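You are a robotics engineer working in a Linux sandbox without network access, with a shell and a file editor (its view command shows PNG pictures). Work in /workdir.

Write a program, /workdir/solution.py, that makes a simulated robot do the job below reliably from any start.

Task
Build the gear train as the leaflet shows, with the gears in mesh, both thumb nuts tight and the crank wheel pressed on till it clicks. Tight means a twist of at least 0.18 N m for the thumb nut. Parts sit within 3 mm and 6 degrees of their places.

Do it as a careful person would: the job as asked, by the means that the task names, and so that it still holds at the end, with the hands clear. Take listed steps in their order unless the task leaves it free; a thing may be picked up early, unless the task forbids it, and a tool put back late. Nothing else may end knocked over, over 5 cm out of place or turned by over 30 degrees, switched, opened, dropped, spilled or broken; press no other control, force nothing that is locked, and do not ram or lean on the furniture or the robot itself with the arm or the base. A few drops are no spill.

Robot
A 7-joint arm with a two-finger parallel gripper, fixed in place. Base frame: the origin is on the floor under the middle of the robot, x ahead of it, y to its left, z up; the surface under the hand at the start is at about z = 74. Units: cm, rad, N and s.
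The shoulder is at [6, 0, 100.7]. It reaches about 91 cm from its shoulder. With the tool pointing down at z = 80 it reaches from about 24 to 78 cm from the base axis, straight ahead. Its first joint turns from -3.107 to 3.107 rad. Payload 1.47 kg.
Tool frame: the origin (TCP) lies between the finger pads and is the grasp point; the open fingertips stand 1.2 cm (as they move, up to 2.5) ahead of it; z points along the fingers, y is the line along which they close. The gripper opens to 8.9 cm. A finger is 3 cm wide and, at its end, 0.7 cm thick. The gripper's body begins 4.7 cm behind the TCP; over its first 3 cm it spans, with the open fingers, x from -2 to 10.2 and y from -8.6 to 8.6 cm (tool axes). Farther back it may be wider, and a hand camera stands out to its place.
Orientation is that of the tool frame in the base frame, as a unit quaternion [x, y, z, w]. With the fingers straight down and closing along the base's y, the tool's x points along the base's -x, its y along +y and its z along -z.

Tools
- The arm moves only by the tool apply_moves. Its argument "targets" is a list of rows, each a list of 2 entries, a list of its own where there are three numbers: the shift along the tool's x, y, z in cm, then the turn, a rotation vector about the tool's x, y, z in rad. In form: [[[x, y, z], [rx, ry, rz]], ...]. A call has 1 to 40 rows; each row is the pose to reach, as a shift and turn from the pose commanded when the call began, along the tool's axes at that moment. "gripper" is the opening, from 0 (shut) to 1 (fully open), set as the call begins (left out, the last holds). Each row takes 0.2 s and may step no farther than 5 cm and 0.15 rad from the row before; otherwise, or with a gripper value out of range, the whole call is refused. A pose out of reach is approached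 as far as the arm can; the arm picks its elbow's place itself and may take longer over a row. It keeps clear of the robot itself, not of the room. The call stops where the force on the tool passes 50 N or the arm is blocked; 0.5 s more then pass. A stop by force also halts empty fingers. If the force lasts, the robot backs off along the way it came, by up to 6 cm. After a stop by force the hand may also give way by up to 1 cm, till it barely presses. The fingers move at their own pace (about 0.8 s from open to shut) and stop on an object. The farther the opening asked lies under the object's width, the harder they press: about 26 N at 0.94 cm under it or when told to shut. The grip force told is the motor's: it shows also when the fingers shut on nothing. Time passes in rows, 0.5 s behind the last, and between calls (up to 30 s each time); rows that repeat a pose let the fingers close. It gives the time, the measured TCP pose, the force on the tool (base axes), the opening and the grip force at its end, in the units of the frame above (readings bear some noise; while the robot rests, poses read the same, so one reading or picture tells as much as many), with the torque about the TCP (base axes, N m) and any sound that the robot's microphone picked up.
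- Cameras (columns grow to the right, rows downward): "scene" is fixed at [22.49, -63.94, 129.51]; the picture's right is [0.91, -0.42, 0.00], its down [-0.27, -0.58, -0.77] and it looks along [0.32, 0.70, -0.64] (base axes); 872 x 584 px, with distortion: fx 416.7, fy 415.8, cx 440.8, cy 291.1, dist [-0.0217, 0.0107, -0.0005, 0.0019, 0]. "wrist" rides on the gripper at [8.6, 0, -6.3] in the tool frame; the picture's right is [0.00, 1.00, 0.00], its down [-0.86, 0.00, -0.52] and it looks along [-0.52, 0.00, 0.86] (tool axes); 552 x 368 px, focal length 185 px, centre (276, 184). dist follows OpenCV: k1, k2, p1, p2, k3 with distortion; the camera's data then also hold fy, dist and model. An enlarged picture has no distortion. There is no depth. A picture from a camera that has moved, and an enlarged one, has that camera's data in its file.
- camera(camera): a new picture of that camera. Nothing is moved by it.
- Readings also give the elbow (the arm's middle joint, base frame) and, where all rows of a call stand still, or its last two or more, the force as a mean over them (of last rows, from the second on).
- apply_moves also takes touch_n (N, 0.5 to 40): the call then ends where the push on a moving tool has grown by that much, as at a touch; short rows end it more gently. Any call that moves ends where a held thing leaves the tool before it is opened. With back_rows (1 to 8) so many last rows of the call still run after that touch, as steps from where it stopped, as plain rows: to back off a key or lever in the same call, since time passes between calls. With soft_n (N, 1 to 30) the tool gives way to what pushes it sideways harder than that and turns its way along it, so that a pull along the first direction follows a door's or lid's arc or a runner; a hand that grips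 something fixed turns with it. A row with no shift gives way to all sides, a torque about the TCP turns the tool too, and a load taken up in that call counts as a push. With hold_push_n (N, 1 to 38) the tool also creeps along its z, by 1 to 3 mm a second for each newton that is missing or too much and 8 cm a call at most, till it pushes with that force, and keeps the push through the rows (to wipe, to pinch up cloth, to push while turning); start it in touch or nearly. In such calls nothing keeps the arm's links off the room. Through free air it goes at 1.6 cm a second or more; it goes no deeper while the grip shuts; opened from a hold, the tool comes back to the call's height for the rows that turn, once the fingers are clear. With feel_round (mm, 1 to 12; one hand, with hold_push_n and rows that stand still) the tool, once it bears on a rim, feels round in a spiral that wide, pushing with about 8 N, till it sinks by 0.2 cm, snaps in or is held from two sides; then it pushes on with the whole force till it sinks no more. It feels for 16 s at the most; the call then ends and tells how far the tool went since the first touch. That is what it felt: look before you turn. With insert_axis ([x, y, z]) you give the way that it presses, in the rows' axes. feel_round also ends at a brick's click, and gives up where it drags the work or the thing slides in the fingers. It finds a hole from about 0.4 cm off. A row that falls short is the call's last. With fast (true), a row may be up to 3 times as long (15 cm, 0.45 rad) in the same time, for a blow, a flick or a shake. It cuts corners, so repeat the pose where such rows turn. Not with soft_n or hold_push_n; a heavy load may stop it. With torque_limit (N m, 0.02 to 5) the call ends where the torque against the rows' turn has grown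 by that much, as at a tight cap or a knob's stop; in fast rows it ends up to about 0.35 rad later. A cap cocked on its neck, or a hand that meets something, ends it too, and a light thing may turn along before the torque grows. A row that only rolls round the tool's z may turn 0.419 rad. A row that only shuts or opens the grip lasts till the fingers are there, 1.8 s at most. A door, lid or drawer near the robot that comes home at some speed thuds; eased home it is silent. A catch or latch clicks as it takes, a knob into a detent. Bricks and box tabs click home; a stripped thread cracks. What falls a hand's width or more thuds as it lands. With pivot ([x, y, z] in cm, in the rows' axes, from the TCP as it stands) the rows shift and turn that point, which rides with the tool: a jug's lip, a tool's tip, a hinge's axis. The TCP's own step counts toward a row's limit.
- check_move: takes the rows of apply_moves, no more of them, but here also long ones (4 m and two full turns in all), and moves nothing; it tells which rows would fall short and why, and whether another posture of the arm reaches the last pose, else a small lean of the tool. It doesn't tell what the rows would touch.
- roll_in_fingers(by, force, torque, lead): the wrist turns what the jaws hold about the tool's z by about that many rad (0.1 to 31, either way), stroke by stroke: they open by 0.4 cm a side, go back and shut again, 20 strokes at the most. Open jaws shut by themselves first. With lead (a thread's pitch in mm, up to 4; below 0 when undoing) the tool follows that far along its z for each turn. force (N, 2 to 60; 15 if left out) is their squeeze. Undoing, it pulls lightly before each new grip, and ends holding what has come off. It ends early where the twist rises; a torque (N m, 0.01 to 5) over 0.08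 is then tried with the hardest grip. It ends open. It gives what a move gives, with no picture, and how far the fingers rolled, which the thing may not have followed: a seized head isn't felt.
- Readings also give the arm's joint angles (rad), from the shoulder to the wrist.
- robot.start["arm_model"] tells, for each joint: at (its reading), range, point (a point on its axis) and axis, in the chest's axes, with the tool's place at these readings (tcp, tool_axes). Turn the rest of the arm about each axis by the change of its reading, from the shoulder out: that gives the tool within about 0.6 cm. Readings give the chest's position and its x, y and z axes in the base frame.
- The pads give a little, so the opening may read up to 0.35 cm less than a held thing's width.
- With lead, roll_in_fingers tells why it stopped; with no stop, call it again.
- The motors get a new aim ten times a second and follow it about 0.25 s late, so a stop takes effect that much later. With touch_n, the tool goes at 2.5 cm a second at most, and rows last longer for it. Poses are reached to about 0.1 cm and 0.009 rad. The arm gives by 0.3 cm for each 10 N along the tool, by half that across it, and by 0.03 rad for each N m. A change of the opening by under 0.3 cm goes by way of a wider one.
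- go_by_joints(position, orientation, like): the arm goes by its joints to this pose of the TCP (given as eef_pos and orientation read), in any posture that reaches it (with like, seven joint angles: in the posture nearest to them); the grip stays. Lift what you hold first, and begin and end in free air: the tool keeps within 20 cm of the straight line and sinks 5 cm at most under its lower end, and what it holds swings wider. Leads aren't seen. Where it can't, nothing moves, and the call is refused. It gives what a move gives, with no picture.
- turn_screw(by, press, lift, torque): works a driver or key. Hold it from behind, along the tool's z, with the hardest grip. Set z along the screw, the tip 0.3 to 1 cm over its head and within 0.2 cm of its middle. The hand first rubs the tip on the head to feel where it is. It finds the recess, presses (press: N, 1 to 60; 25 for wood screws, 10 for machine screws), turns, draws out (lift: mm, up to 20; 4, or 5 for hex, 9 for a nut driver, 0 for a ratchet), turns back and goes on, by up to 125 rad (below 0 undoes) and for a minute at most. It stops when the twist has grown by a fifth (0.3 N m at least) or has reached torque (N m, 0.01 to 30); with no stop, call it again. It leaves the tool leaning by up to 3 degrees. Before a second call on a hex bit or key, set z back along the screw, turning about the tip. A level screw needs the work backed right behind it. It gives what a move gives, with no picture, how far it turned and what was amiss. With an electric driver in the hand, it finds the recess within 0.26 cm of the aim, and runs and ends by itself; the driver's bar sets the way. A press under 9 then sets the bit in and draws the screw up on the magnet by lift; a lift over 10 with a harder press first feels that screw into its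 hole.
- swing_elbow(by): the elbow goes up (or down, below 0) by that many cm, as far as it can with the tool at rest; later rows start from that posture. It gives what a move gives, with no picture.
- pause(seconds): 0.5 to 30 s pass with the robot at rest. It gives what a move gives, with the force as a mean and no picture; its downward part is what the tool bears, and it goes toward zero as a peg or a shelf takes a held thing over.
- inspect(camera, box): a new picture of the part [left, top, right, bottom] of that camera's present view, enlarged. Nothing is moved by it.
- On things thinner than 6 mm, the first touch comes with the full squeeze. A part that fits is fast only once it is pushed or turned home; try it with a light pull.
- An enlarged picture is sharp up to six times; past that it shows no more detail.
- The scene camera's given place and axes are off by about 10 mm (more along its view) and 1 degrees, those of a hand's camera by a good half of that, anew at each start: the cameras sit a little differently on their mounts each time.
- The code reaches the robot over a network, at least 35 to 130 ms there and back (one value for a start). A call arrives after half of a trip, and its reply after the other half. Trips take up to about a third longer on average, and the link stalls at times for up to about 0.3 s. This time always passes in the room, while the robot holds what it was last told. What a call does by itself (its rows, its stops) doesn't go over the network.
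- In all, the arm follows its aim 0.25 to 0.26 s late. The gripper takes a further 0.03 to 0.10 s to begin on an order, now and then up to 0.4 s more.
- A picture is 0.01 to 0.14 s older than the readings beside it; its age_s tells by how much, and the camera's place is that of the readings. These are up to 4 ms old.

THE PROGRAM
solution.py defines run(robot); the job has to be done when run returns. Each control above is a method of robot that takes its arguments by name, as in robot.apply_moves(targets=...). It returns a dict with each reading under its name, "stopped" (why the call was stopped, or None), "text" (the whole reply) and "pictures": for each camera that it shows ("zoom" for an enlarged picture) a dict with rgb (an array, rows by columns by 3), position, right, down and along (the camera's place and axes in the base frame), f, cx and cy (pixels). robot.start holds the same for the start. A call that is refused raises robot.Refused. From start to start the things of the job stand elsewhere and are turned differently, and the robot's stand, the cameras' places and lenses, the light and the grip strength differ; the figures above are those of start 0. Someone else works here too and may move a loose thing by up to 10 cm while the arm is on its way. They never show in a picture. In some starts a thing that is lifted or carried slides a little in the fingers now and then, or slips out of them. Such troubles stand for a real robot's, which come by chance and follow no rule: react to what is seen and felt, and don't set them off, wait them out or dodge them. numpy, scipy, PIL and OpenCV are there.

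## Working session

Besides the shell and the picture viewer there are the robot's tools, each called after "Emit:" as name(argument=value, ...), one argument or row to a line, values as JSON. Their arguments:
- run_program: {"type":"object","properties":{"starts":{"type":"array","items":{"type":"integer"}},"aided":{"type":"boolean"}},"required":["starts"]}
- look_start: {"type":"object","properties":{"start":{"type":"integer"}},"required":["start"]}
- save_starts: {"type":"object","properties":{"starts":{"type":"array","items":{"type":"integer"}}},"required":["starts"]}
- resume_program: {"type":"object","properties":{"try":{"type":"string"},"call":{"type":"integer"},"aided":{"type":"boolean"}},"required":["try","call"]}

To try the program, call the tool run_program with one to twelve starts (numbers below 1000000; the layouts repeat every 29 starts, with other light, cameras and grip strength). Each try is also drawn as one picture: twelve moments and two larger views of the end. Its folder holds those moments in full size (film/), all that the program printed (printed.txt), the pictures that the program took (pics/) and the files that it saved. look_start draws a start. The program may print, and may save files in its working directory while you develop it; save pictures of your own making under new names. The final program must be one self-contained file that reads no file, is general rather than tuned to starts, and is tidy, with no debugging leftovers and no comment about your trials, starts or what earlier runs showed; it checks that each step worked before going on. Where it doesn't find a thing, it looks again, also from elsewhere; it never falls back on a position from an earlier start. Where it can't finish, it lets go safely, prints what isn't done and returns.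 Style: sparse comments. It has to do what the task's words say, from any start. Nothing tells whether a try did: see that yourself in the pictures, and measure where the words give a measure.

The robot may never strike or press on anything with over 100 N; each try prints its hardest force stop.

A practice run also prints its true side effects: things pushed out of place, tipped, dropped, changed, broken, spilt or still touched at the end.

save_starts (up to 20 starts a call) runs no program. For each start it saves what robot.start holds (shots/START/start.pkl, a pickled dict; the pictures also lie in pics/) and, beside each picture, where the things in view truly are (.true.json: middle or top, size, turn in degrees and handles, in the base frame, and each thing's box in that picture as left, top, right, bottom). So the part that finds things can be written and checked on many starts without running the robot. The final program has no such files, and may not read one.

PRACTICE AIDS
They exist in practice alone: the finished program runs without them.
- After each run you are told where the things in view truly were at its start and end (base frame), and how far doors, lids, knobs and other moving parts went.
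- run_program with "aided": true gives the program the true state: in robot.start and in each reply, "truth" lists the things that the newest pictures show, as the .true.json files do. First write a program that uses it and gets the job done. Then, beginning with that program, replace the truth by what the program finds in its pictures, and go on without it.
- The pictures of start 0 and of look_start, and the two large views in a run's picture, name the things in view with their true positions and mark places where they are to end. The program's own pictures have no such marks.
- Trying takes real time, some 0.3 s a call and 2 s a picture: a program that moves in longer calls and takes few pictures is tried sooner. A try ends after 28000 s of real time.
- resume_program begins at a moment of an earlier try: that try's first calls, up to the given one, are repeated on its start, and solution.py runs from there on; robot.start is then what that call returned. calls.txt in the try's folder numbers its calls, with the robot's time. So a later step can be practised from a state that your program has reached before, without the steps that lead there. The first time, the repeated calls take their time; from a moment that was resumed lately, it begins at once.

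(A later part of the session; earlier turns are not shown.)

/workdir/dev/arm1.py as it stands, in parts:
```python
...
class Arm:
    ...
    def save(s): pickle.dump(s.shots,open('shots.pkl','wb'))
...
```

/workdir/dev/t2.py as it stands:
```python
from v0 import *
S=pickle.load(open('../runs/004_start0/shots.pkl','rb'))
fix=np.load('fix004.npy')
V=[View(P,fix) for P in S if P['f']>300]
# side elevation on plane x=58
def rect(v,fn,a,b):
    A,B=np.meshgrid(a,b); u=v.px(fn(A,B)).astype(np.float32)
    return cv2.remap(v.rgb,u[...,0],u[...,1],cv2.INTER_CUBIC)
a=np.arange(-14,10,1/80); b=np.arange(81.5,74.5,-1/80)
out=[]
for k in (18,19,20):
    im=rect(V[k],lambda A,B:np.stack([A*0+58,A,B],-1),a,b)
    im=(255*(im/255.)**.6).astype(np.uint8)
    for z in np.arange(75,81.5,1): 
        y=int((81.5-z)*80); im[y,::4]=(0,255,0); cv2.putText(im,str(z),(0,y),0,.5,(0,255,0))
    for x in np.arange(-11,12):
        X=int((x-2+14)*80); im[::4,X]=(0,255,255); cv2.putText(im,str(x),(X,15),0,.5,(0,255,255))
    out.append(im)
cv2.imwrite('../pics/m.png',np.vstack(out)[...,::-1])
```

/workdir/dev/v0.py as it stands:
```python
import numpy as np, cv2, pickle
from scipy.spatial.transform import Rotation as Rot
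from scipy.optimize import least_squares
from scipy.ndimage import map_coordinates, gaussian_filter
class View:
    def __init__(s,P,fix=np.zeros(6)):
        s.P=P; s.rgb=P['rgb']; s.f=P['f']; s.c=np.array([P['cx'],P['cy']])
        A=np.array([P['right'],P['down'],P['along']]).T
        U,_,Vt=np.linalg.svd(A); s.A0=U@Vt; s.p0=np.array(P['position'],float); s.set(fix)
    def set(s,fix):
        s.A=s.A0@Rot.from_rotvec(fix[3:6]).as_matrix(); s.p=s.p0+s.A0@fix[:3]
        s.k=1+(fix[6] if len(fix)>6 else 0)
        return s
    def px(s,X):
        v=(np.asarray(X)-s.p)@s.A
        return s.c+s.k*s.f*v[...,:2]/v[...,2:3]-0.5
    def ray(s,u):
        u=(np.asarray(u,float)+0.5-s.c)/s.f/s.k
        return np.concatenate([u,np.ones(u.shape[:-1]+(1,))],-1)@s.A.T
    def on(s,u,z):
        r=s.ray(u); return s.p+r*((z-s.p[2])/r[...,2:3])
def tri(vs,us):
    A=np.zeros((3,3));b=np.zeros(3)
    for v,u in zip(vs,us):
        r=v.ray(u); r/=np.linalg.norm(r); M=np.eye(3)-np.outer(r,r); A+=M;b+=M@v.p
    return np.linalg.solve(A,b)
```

View /workdir/pics/m.png

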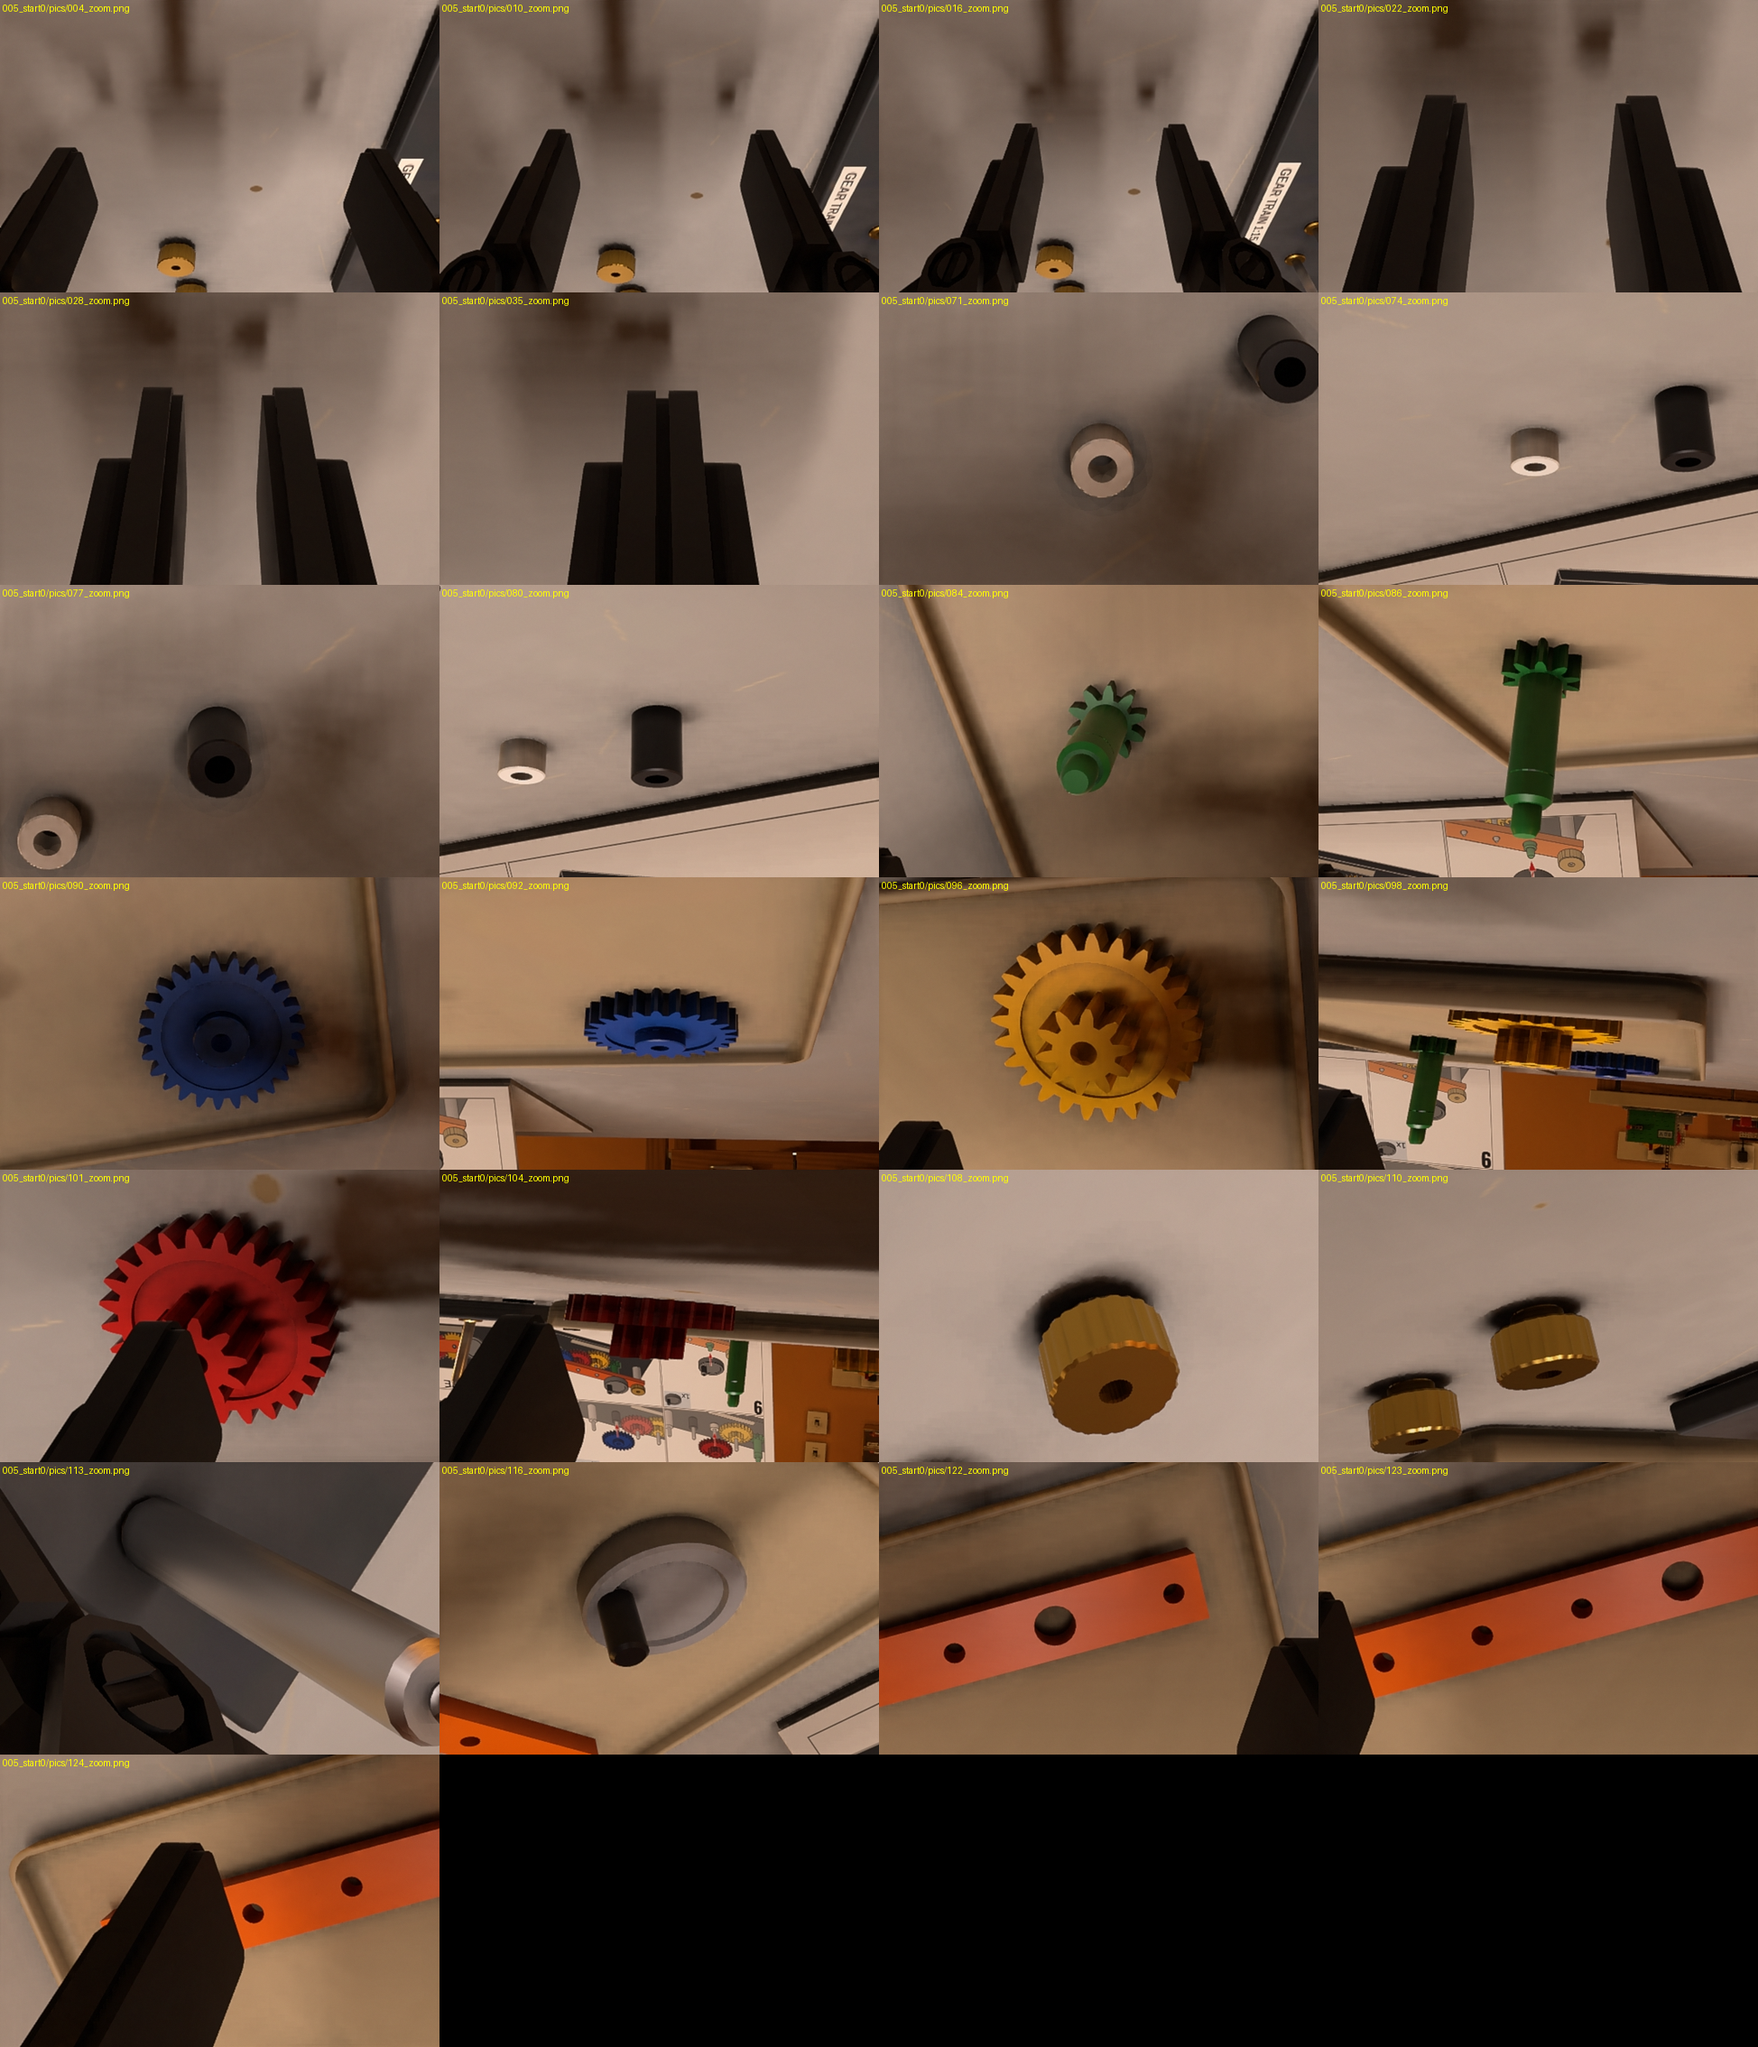

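```bash
cd /workdir/dev; cat > t3.py <<'E'
from v0 import *
S=pickle.load(open('../runs/004_start0/shots.pkl','rb'))
V=[View(P) for P in S if P['f']>300]
fix=np.load('fix004.npy')
def model(g,cam):
    x,y,z,a,L,W,lx,ly,lL,lW,wr,wz,pitch=g
    ex=np.array([np.cos(a),np.sin(a),0]);ey=np.array([-np.sin(a),np.cos(a),0]);o=np.array([x,y,z])
    X=[];T=[];K=[];N=[]
    def rect(cx,cy,L,W,kind,n):
        C=[o+(cx+i*L/2)*ex+(cy+j*W/2)*ey for i,j in((-1,-1),(1,-1),(1,1),(-1,1))]
        for i in range(4):
            t=C[(i+1)%4]-C[i]
            for k in np.linspace(.08,.92,n[i%2]): X.append(C[i]+t*k);T.append(t/np.linalg.norm(t));K.append(kind)
    rect(0,0,L,W,0,(50,20)); rect(lx,ly,lL,lW,1,(30,8))
    for i in (-1.5,-.5,.5,1.5):
        for t in np.arange(24)/24*2*np.pi:
            X.append(o+i*pitch*ex+wr*(np.cos(t)*ex+np.sin(t)*ey)+[0,0,wz]);T.append(-np.sin(t)*ex+np.cos(t)*ey);K.append(2)
    return np.array(X),np.array(T),np.array(K)
g=np.array([58,-2,75.33,-np.pi/2,22.9,8.4,0,-3.35,7.57,1.13,.6,.15,3.6])
p=np.r_[fix,0,g]
for free in (0,1):
  for it in range(4):
    X,T,K=model(p[7:],None); Nn=np.cross(T,[0,0,1.]); O=[]
    for v in V:
        v.set(p[:7]); u=v.px(X); t=v.px(X+.01*T)-u; t/=np.linalg.norm(t,axis=1)[:,None]; n=np.c_[-t[:,1],t[:,0]]
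        n*=np.sign(((v.px(X+.01*Nn)-u)*n).sum(1))[:,None]
        s=np.arange(-4,4.01,.25); im=gaussian_filter(v.rgb.astype(float),(.7,.7,0))
        pts=u[:,None]+s[None,:,None]*n[:,None]
        I=map_coordinates(im[...,0],[pts[...,1],pts[...,0]],order=1,cval=np.nan)
        ok=np.isfinite(I).all(1); G=np.nan_to_num(np.gradient(I,axis=1))*np.where(K==0,1,-1)[:,None]
        r=X-v.p; r/=np.linalg.norm(r,axis=1)[:,None]
        ok&=(K==1)|((r*Nn).sum(1)>(0.05))
        w=np.clip(G-0.5*G.max(1)[:,None],0,None); d=(w*s).sum(1)/(w.sum(1)+1e-9); ok&=G.max(1)>2
        O.append((v,ok,u+n*d[:,None],n))
    def res(p,sep=False):
        X=model(p[7:],None)[0]; fx=p[:7].copy(); fx[6]*=free
        r=[((v.set(fx).px(X)-u)*n).sum(1)[ok] for v,ok,u,n in O]
        return r if sep else np.concatenate(r+[[p[6]*1e-3]])
    p=least_squares(res,p,loss='cauchy',f_scale=.4,x_scale='jac').x
  np.set_printoptions(suppress=True)
  print(np.round(p,4)); print([round(float(np.median(abs(r))),2) for r in res(p,1) if len(r)])
  if not free: np.save('fix004b.npy',p[:6])
E
python3 t3.py
```

```text
[-0.0398 -0.2641  0.4387  0.001   0.0016 -0.002   0.     58.0124 -1.9804
 75.357  -1.5747 23.0296  8.4268  0.0031 -3.3757  7.6191  1.1385  0.5921
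  0.2203  3.6459]
[0.24, 0.14, 0.21, 0.18, 0.15, 0.31, 0.8, 0.36, 0.34, 0.26, 0.39, 0.29, 0.12, 0.33, 0.4, 0.44, 0.65, 0.53, 0.26, 0.25, 0.26, 0.51]
[-0.0402 -0.2966  0.377  -0.0009  0.0016 -0.0021  0.0094 58.0132 -1.9804
 75.3585 -1.5744 22.8886  8.381   0.0024 -3.3567  7.5766  1.1333  0.5875
  0.2248  3.6239]
[0.22, 0.17, 0.27, 0.2, 0.13, 0.29, 0.81, 0.29, 0.35, 0.26, 0.41, 0.26, 0.12, 0.3, 0.39, 0.45, 0.66, 0.51, 0.24, 0.28, 0.28, 0.46]
```

```bash
cd /workdir/dev; cat > t4.py <<'E'
from v0 import *
S=pickle.load(open('../runs/005_start0/shots.pkl','rb'))
fix=np.load('fix004b.npy')
V={}
for P in S: V.setdefault(P['tag'],[]).append(View(P,fix))
def rect(v,o,ea,eb,ra,rb,k):
    a=np.arange(ra[0],ra[1],1/k); b=np.arange(rb[1],rb[0],-1/k)
    A,B=np.meshgrid(a,b); u=v.px(o+A[...,None]*ea+B[...,None]*eb).astype(np.float32)
    im=cv2.remap(v.rgb,u[...,0],u[...,1],cv2.INTER_CUBIC); im=(255*(im/255.)**.55).astype(np.uint8)
    for z in np.arange(np.ceil(rb[0]*2)/2,rb[1],.5):
        y=int((rb[1]-z)*k)
        if y<len(im): im[y,::5]=(0,255,0); cv2.putText(im,str(z),(0,y),0,.4,(0,255,0))
    for x in np.arange(np.ceil(ra[0]*2)/2,ra[1],.5):
        X=int((x-ra[0])*k); im[::5,X]=(0,255,255); cv2.putText(im,str(x),(X,12),0,.35,(0,255,255))
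    return im
T=dict(short=[72.8,-3.2,74.],long=[72.9,1.4,74.],pinion=[65.5,18,74.4],blue=[68.9,27.2,74.4],yellow=[53.1,27.2,74.4],red=[43.7,21,74],nut=[41.9,-8.7,74.],crank=[67.5,-21.8,74.4])
out=[]
for n in ('pinion','blue','yellow','red','nut','crank'):
    v=V[n][1]; o=np.array(T[n]); d=o-v.p; d[2]=0; d/=np.linalg.norm(d); ea=np.cross(d,[0,0,1])
    print(n,v.p-o)
    out.append(rect(v,o,ea,np.array([0,0,1.]),(-3.2,3.2),(-.6,5.8),100))
cv2.imwrite('../pics/m.png',np.vstack([np.hstack(out[:3]),np.hstack(out[3:])])[...,::-1])
out=[]
for n,z in (('pinion',.8),('blue',.8),('yellow',.8),('yellow',1.8),('nut',1.4),('crank',1.2)):
    v=V[n][n=='crank']; o=np.array(T[n])+[0,0,z]
    out.append(rect(v,o,np.array([1,0,0.]),np.array([0,1.,0]),(-3.2,3.2),(-3.2,3.2),100))
cv2.imwrite('../pics/m2.png',np.vstack([np.hstack(out[:3]),np.hstack(out[3:])])[...,::-1])
E
python3 t4.py
```

```text
pinion [-14.2271222    6.9656387    9.16362629]
blue [-19.80546662   3.27708463   7.13475839]
yellow [-18.44616      5.45150885   3.0150664 ]
red [-19.62441793   8.48160844   0.7765959 ]
nut [-19.3471679   16.23959934   7.45173904]
crank [-11.27730835   6.55565026  11.6701475 ]
```

View /workdir/pics/m.png

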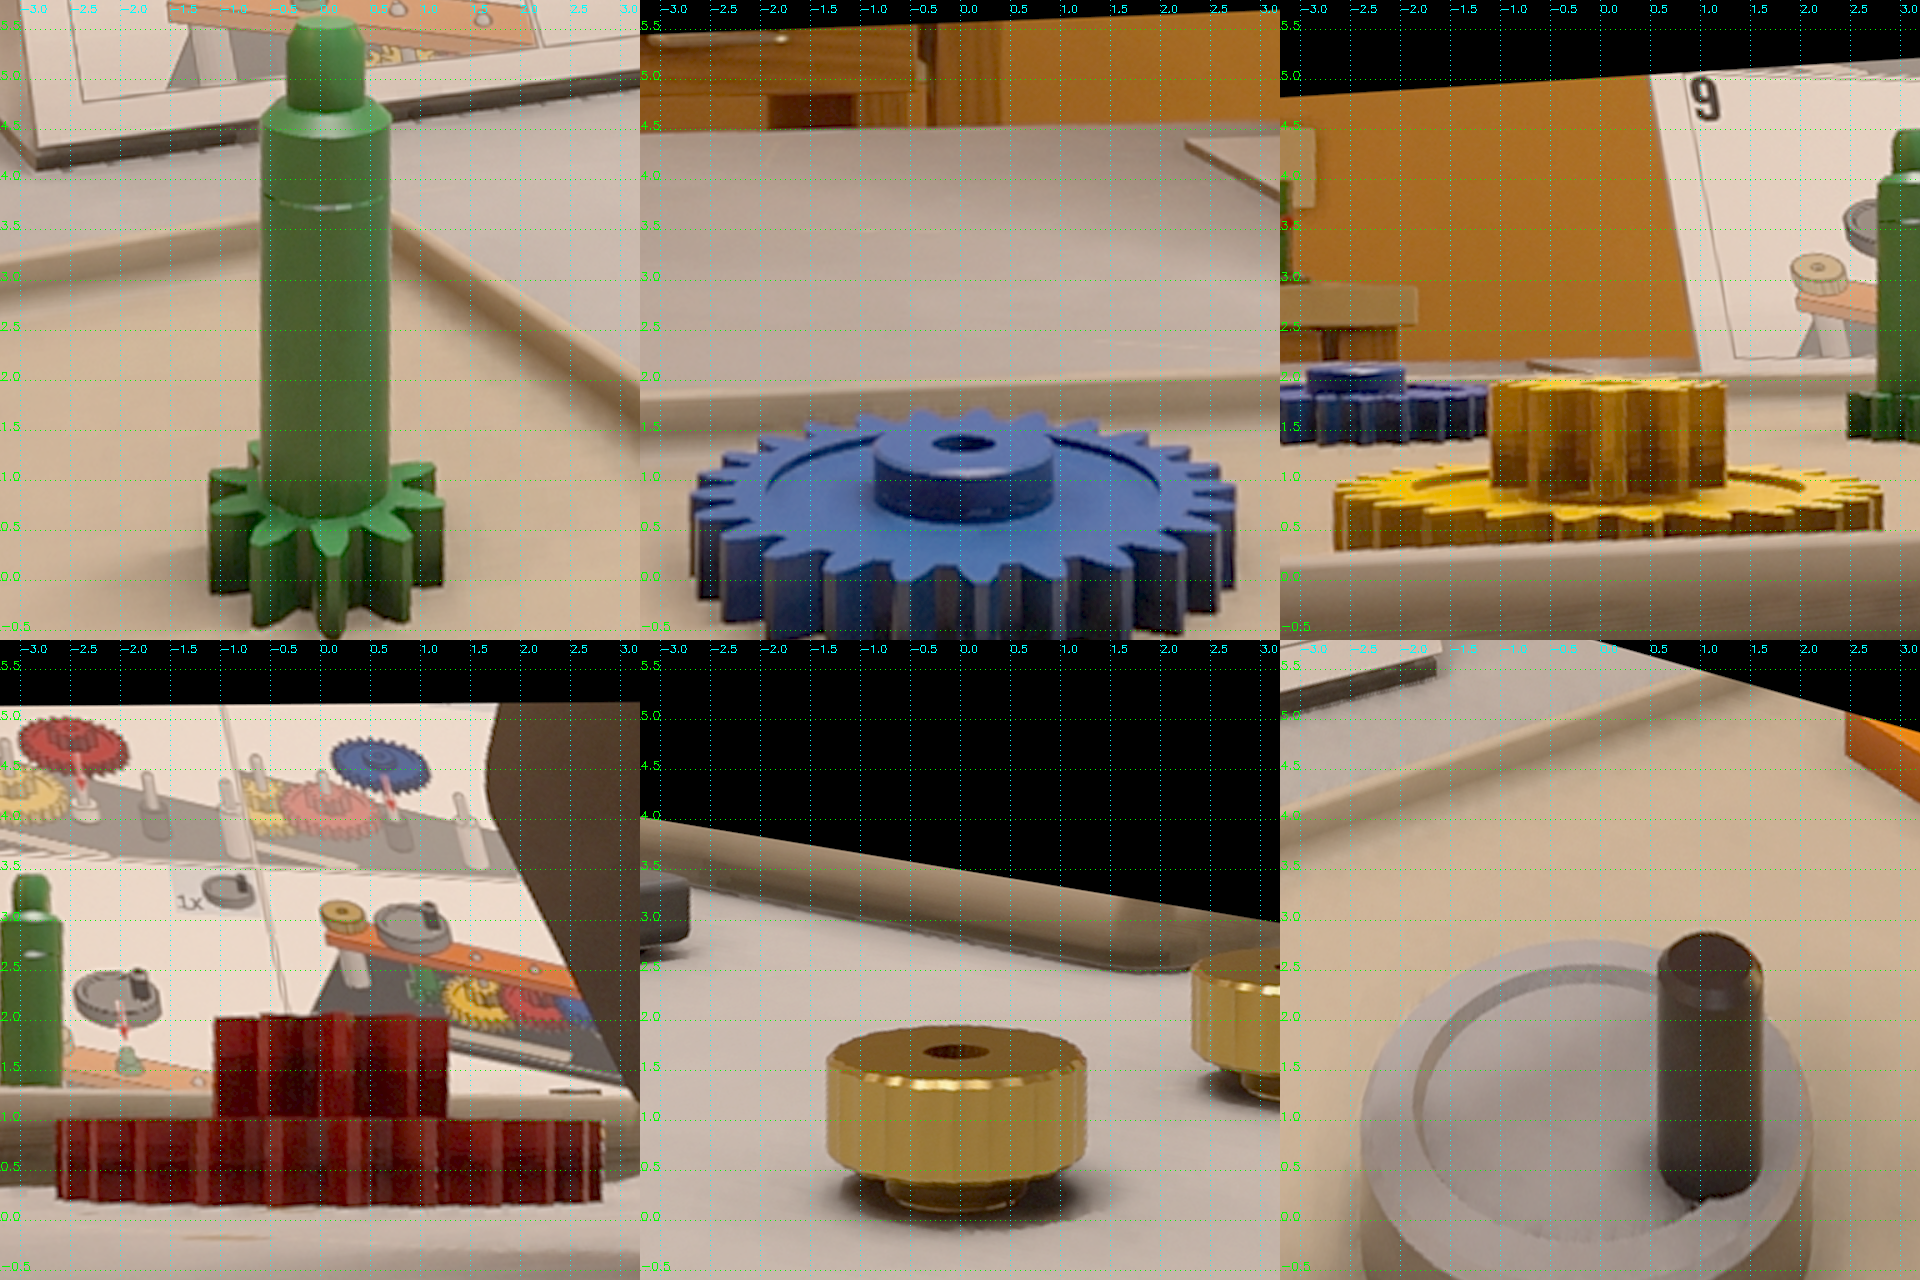

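View /workdir/pics/m2.png

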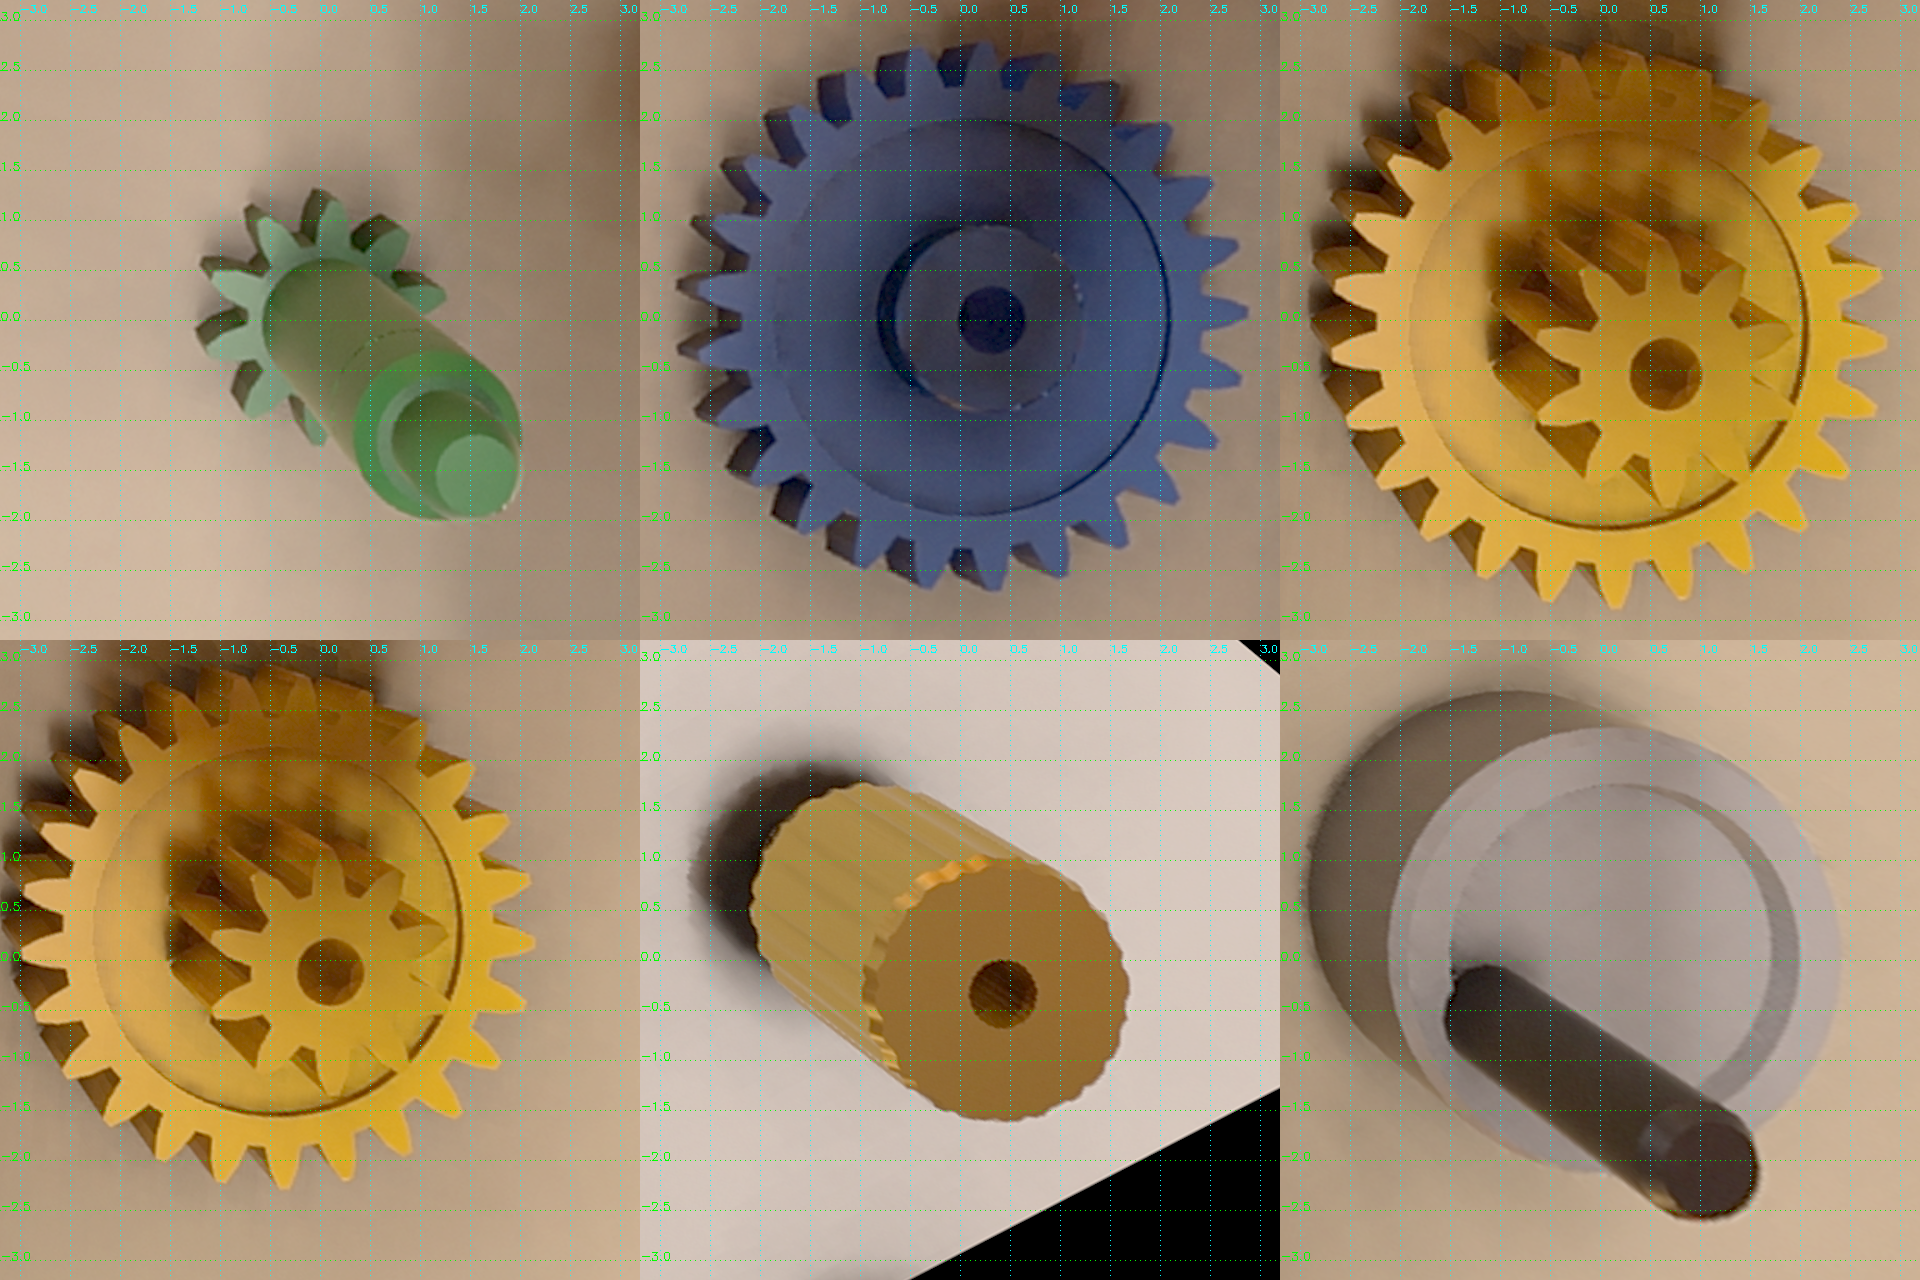

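```bash
cd /workdir/dev; cat > t5.py <<'E'
from v0 import *
np.set_printoptions(suppress=True,linewidth=200)
S=pickle.load(open('../runs/004_start0/shots.pkl','rb'))
for P in S[:14]:
    v=View(P); print(np.round(P['R'].T@(v.p0-P['tcp']),3), np.round(Rot.from_matrix(P['R'].T@v.A0).as_rotvec(),4),P['f'],P['cx'],P['cy'])
V=[View(P) for P in S if P['f']>300]
fix=np.load('fix004b.npy')
def model(g):
    x,y,z,a,L,W,lx,ly,lL,lW,wr,wz,pitch=g
    ex=np.array([np.cos(a),np.sin(a),0]);ey=np.array([-np.sin(a),np.cos(a),0]);o=np.array([x,y,z])
    X=[];T=[];K=[];N=[]
    def rect(cx,cy,L,W,kind,n,dz=0):
        C=[o+(cx+i*L/2)*ex+(cy+j*W/2)*ey+[0,0,dz] for i,j in((-1,-1),(1,-1),(1,1),(-1,1))]
        for i in range(4):
            t=C[(i+1)%4]-C[i]
            for k in np.linspace(.08,.92,n[i%2]): X.append(C[i]+t*k);T.append(t/np.linalg.norm(t));K.append(kind)
    rect(0,0,L,W,0,(50,20),wz); rect(lx,ly,lL,lW,1,(30,8))
    return np.array(X),np.array(T),np.array(K)
g=np.array([58,-2,75.33,-np.pi/2,22.9,8.4,0,-3.35,7.6,1.13,.6,0,3.6])
p=np.r_[fix,0,g]
X,T,K=model(p[7:]); Nn=np.cross(T,[0,0,1.]); O=[]
for v in V:
    v.set(p[:7]); u=v.px(X); t=v.px(X+.01*T)-u; t/=np.linalg.norm(t,axis=1)[:,None]; n=np.c_[-t[:,1],t[:,0]]
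    n*=np.sign(((v.px(X+.01*Nn)-u)*n).sum(1))[:,None]
    s=np.arange(-5,5.01,.25); im=gaussian_filter(v.rgb.astype(float),(.7,.7,0))
    pts=u[:,None]+s[None,:,None]*n[:,None]
    I=map_coordinates(im[...,0],[pts[...,1],pts[...,0]],order=1,cval=np.nan)
    ok=np.isfinite(I).all(1); G=np.nan_to_num(np.gradient(I,axis=1))*np.where(K==0,1,-1)[:,None]
    r=X-v.p; r/=np.linalg.norm(r,axis=1)[:,None]
    ok&=(K==1)|((r*Nn).sum(1)>(0.15))
    w=np.clip(G-0.5*G.max(1)[:,None],0,None); d=(w*s).sum(1)/(w.sum(1)+1e-9); ok&=G.max(1)>3
    O.append((v,ok,u+n*d[:,None],n))
nv=len(V)
for free,zf in ((0,None),(1,None),(0,75.2),(1,75.2)):
    def res(q):
        p=q[:21]; e=q[21:].reshape(nv,6)
        X=model(p[7:20])[0]; fx=p[:7].copy(); fx[6]*=free
        r=[((v.set(fx+np.r_[e[i],0]).px(X)-u)*n).sum(1)[ok]+p[20]*(K[ok]*2-1) for i,(v,ok,u,n) in enumerate(O)]
        r=np.concatenate(r); r=np.sign(r)*np.sqrt(np.log1p((r/.3)**2))
        return np.r_[r*.5,p[6]*1e-3,(e/[.012,.012,.012,.0004,.0004,.0004]).ravel(),0 if zf is None else (p[9]-zf)*1e3]
    o=least_squares(res,np.r_[p,0,np.zeros(nv*6)],x_scale='jac',max_nfev=25)
    J=o.jac; keep=np.abs(J).sum(0)>1e-2; sd=np.zeros(len(o.x)); sd[keep]=np.sqrt(np.diag(np.linalg.inv(J[:,keep].T@J[:,keep])))
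    print(free,zf,o.cost); print(np.round(o.x[:21],4)); print(np.round(sd[:21],4)); print(np.round(o.x[21:].reshape(nv,6).std(0),5))
    if not free and zf is None: np.save('fix004c.npy',o.x[:6])
E
python3 t5.py
```

```text
[ 8.6    0.032 -6.44 ] [-0.4248 -0.4259  1.5295] 185.3 276.0 184.0
[ 8.6    0.032 -6.45 ] [-0.4251 -0.4257  1.5295] 407.4 272.7 174.1
[ 8.591  0.003 -6.468] [-0.4244 -0.4239  1.5309] 185.3 276.0 184.0
[ 8.591  0.003 -6.468] [-0.4243 -0.4241  1.5316] 405.8 274.9 175.2
[ 8.584  0.01  -6.468] [-0.4243 -0.4242  1.5319] 741.0 116.0 276.0
[ 8.577  0.017 -6.468] [-0.4242 -0.4243  1.5322] 741.0 404.0 40.0
[ 8.583 -0.008 -6.382] [-0.4273 -0.4233  1.5296] 185.3 276.0 184.0
[ 8.591 -0.019 -6.411] [-0.4276 -0.4231  1.5282] 405.8 274.9 175.2
[ 8.581 -0.018 -6.401] [-0.4279 -0.4234  1.5286] 741.0 80.0 176.0
[ 8.583 -0.008 -6.392] [-0.4277 -0.4233  1.5289] 741.0 456.0 120.0
[ 8.651  0.029 -6.414] [-0.4267 -0.4247  1.5276] 185.3 276.0 184.0
[ 8.641  0.029 -6.417] [-0.4267 -0.4247  1.5271] 407.4 274.9 180.7
[ 8.617 -0.028 -6.424] [-0.4238 -0.426   1.528 ] 185.3 276.0 184.0
[ 8.624 -0.049 -6.434] [-0.4238 -0.4256  1.5272] 405.8 277.1 175.2
0 None 79.83117538568239
[     -0.0862      -0.1791       0.5158       0.0054       0.0037      -0.0046       0.          58.027       -1.9806      75.3587      -1.5713      23.1325       8.5219       0.0093      -3.3759
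       7.5687       1.1141 -144062.9518      -0.1216 -217396.2871       0.23  ]
[0.0203 0.0176 0.0574 0.0005 0.0009 0.0014 0.     0.0043 0.0047 0.0264 0.0017 0.0562 0.0219 0.0033 0.0085 0.0187 0.0043 0.     0.0062 0.     0.0449]
[0.00674 0.00659 0.0078  0.00018 0.00018 0.00012]
1 None 79.75805475875617
[     -0.0859      -0.1848       0.5178       0.0052       0.0037      -0.0045       0.001       58.027       -1.9802      75.3558      -1.5714      23.1094       8.5134       0.0096      -3.3728
       7.5617       1.1132 -822773.6405      -0.121  2605128.0661       0.2304]
[0.0203 0.0219 0.0579 0.0007 0.0009 0.0014 0.0024 0.0043 0.0047 0.0274 0.0017 0.0781 0.0295 0.0033 0.0112 0.0249 0.0048 0.     0.0063 0.     0.0449]
[0.00672 0.00651 0.00768 0.00018 0.00018 0.00013]
0 75.2 97.04980631294681
[     -0.0879      -0.2663       0.7066       0.0051       0.0038      -0.005        0.          58.034       -1.9795      75.2002      -1.5709      23.0705       8.4998       0.0085      -3.3674
       7.5498       1.1118  -56164.7594      -0.1222 -184782.9903       0.2194]
[0.0203 0.0103 0.0517 0.0005 0.0009 0.0014 0.     0.0042 0.0047 0.001  0.0017 0.0586 0.0228 0.0033 0.0088 0.0195 0.0043 0.     0.0062 0.     0.0453]
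[0.00789 0.01134 0.00802 0.00033 0.00022 0.00012]
1 75.2 95.13126594593598
[     -0.0864      -0.2868       0.6903       0.0039       0.0038      -0.0046       0.0053      58.0333      -1.9776      75.2002      -1.5714      22.967        8.4619       0.0102      -3.3536
       7.5187       1.1075  444131.1419      -0.1188 -317932.482        0.2236]
[0.0204 0.0135 0.0513 0.0007 0.0009 0.0014 0.0024 0.0042 0.0048 0.001  0.0017 0.0757 0.0287 0.0033 0.0109 0.0243 0.0047 0.     0.0063 0.     0.0451]
[0.00763 0.01101 0.00723 0.00032 0.00022 0.00012]
```

```bash
cd /workdir/dev; sed -i 's/fix004b/fix004c/' t4.py; python3 t4.py >/dev/null; sed -i "s/fix004.npy/fix004c.npy/; s#pics/m.png#pics/m2.png#; s/(18,19,20)/(18,)/" t2.py; python3 t2.py
```

```text
(no output)
```

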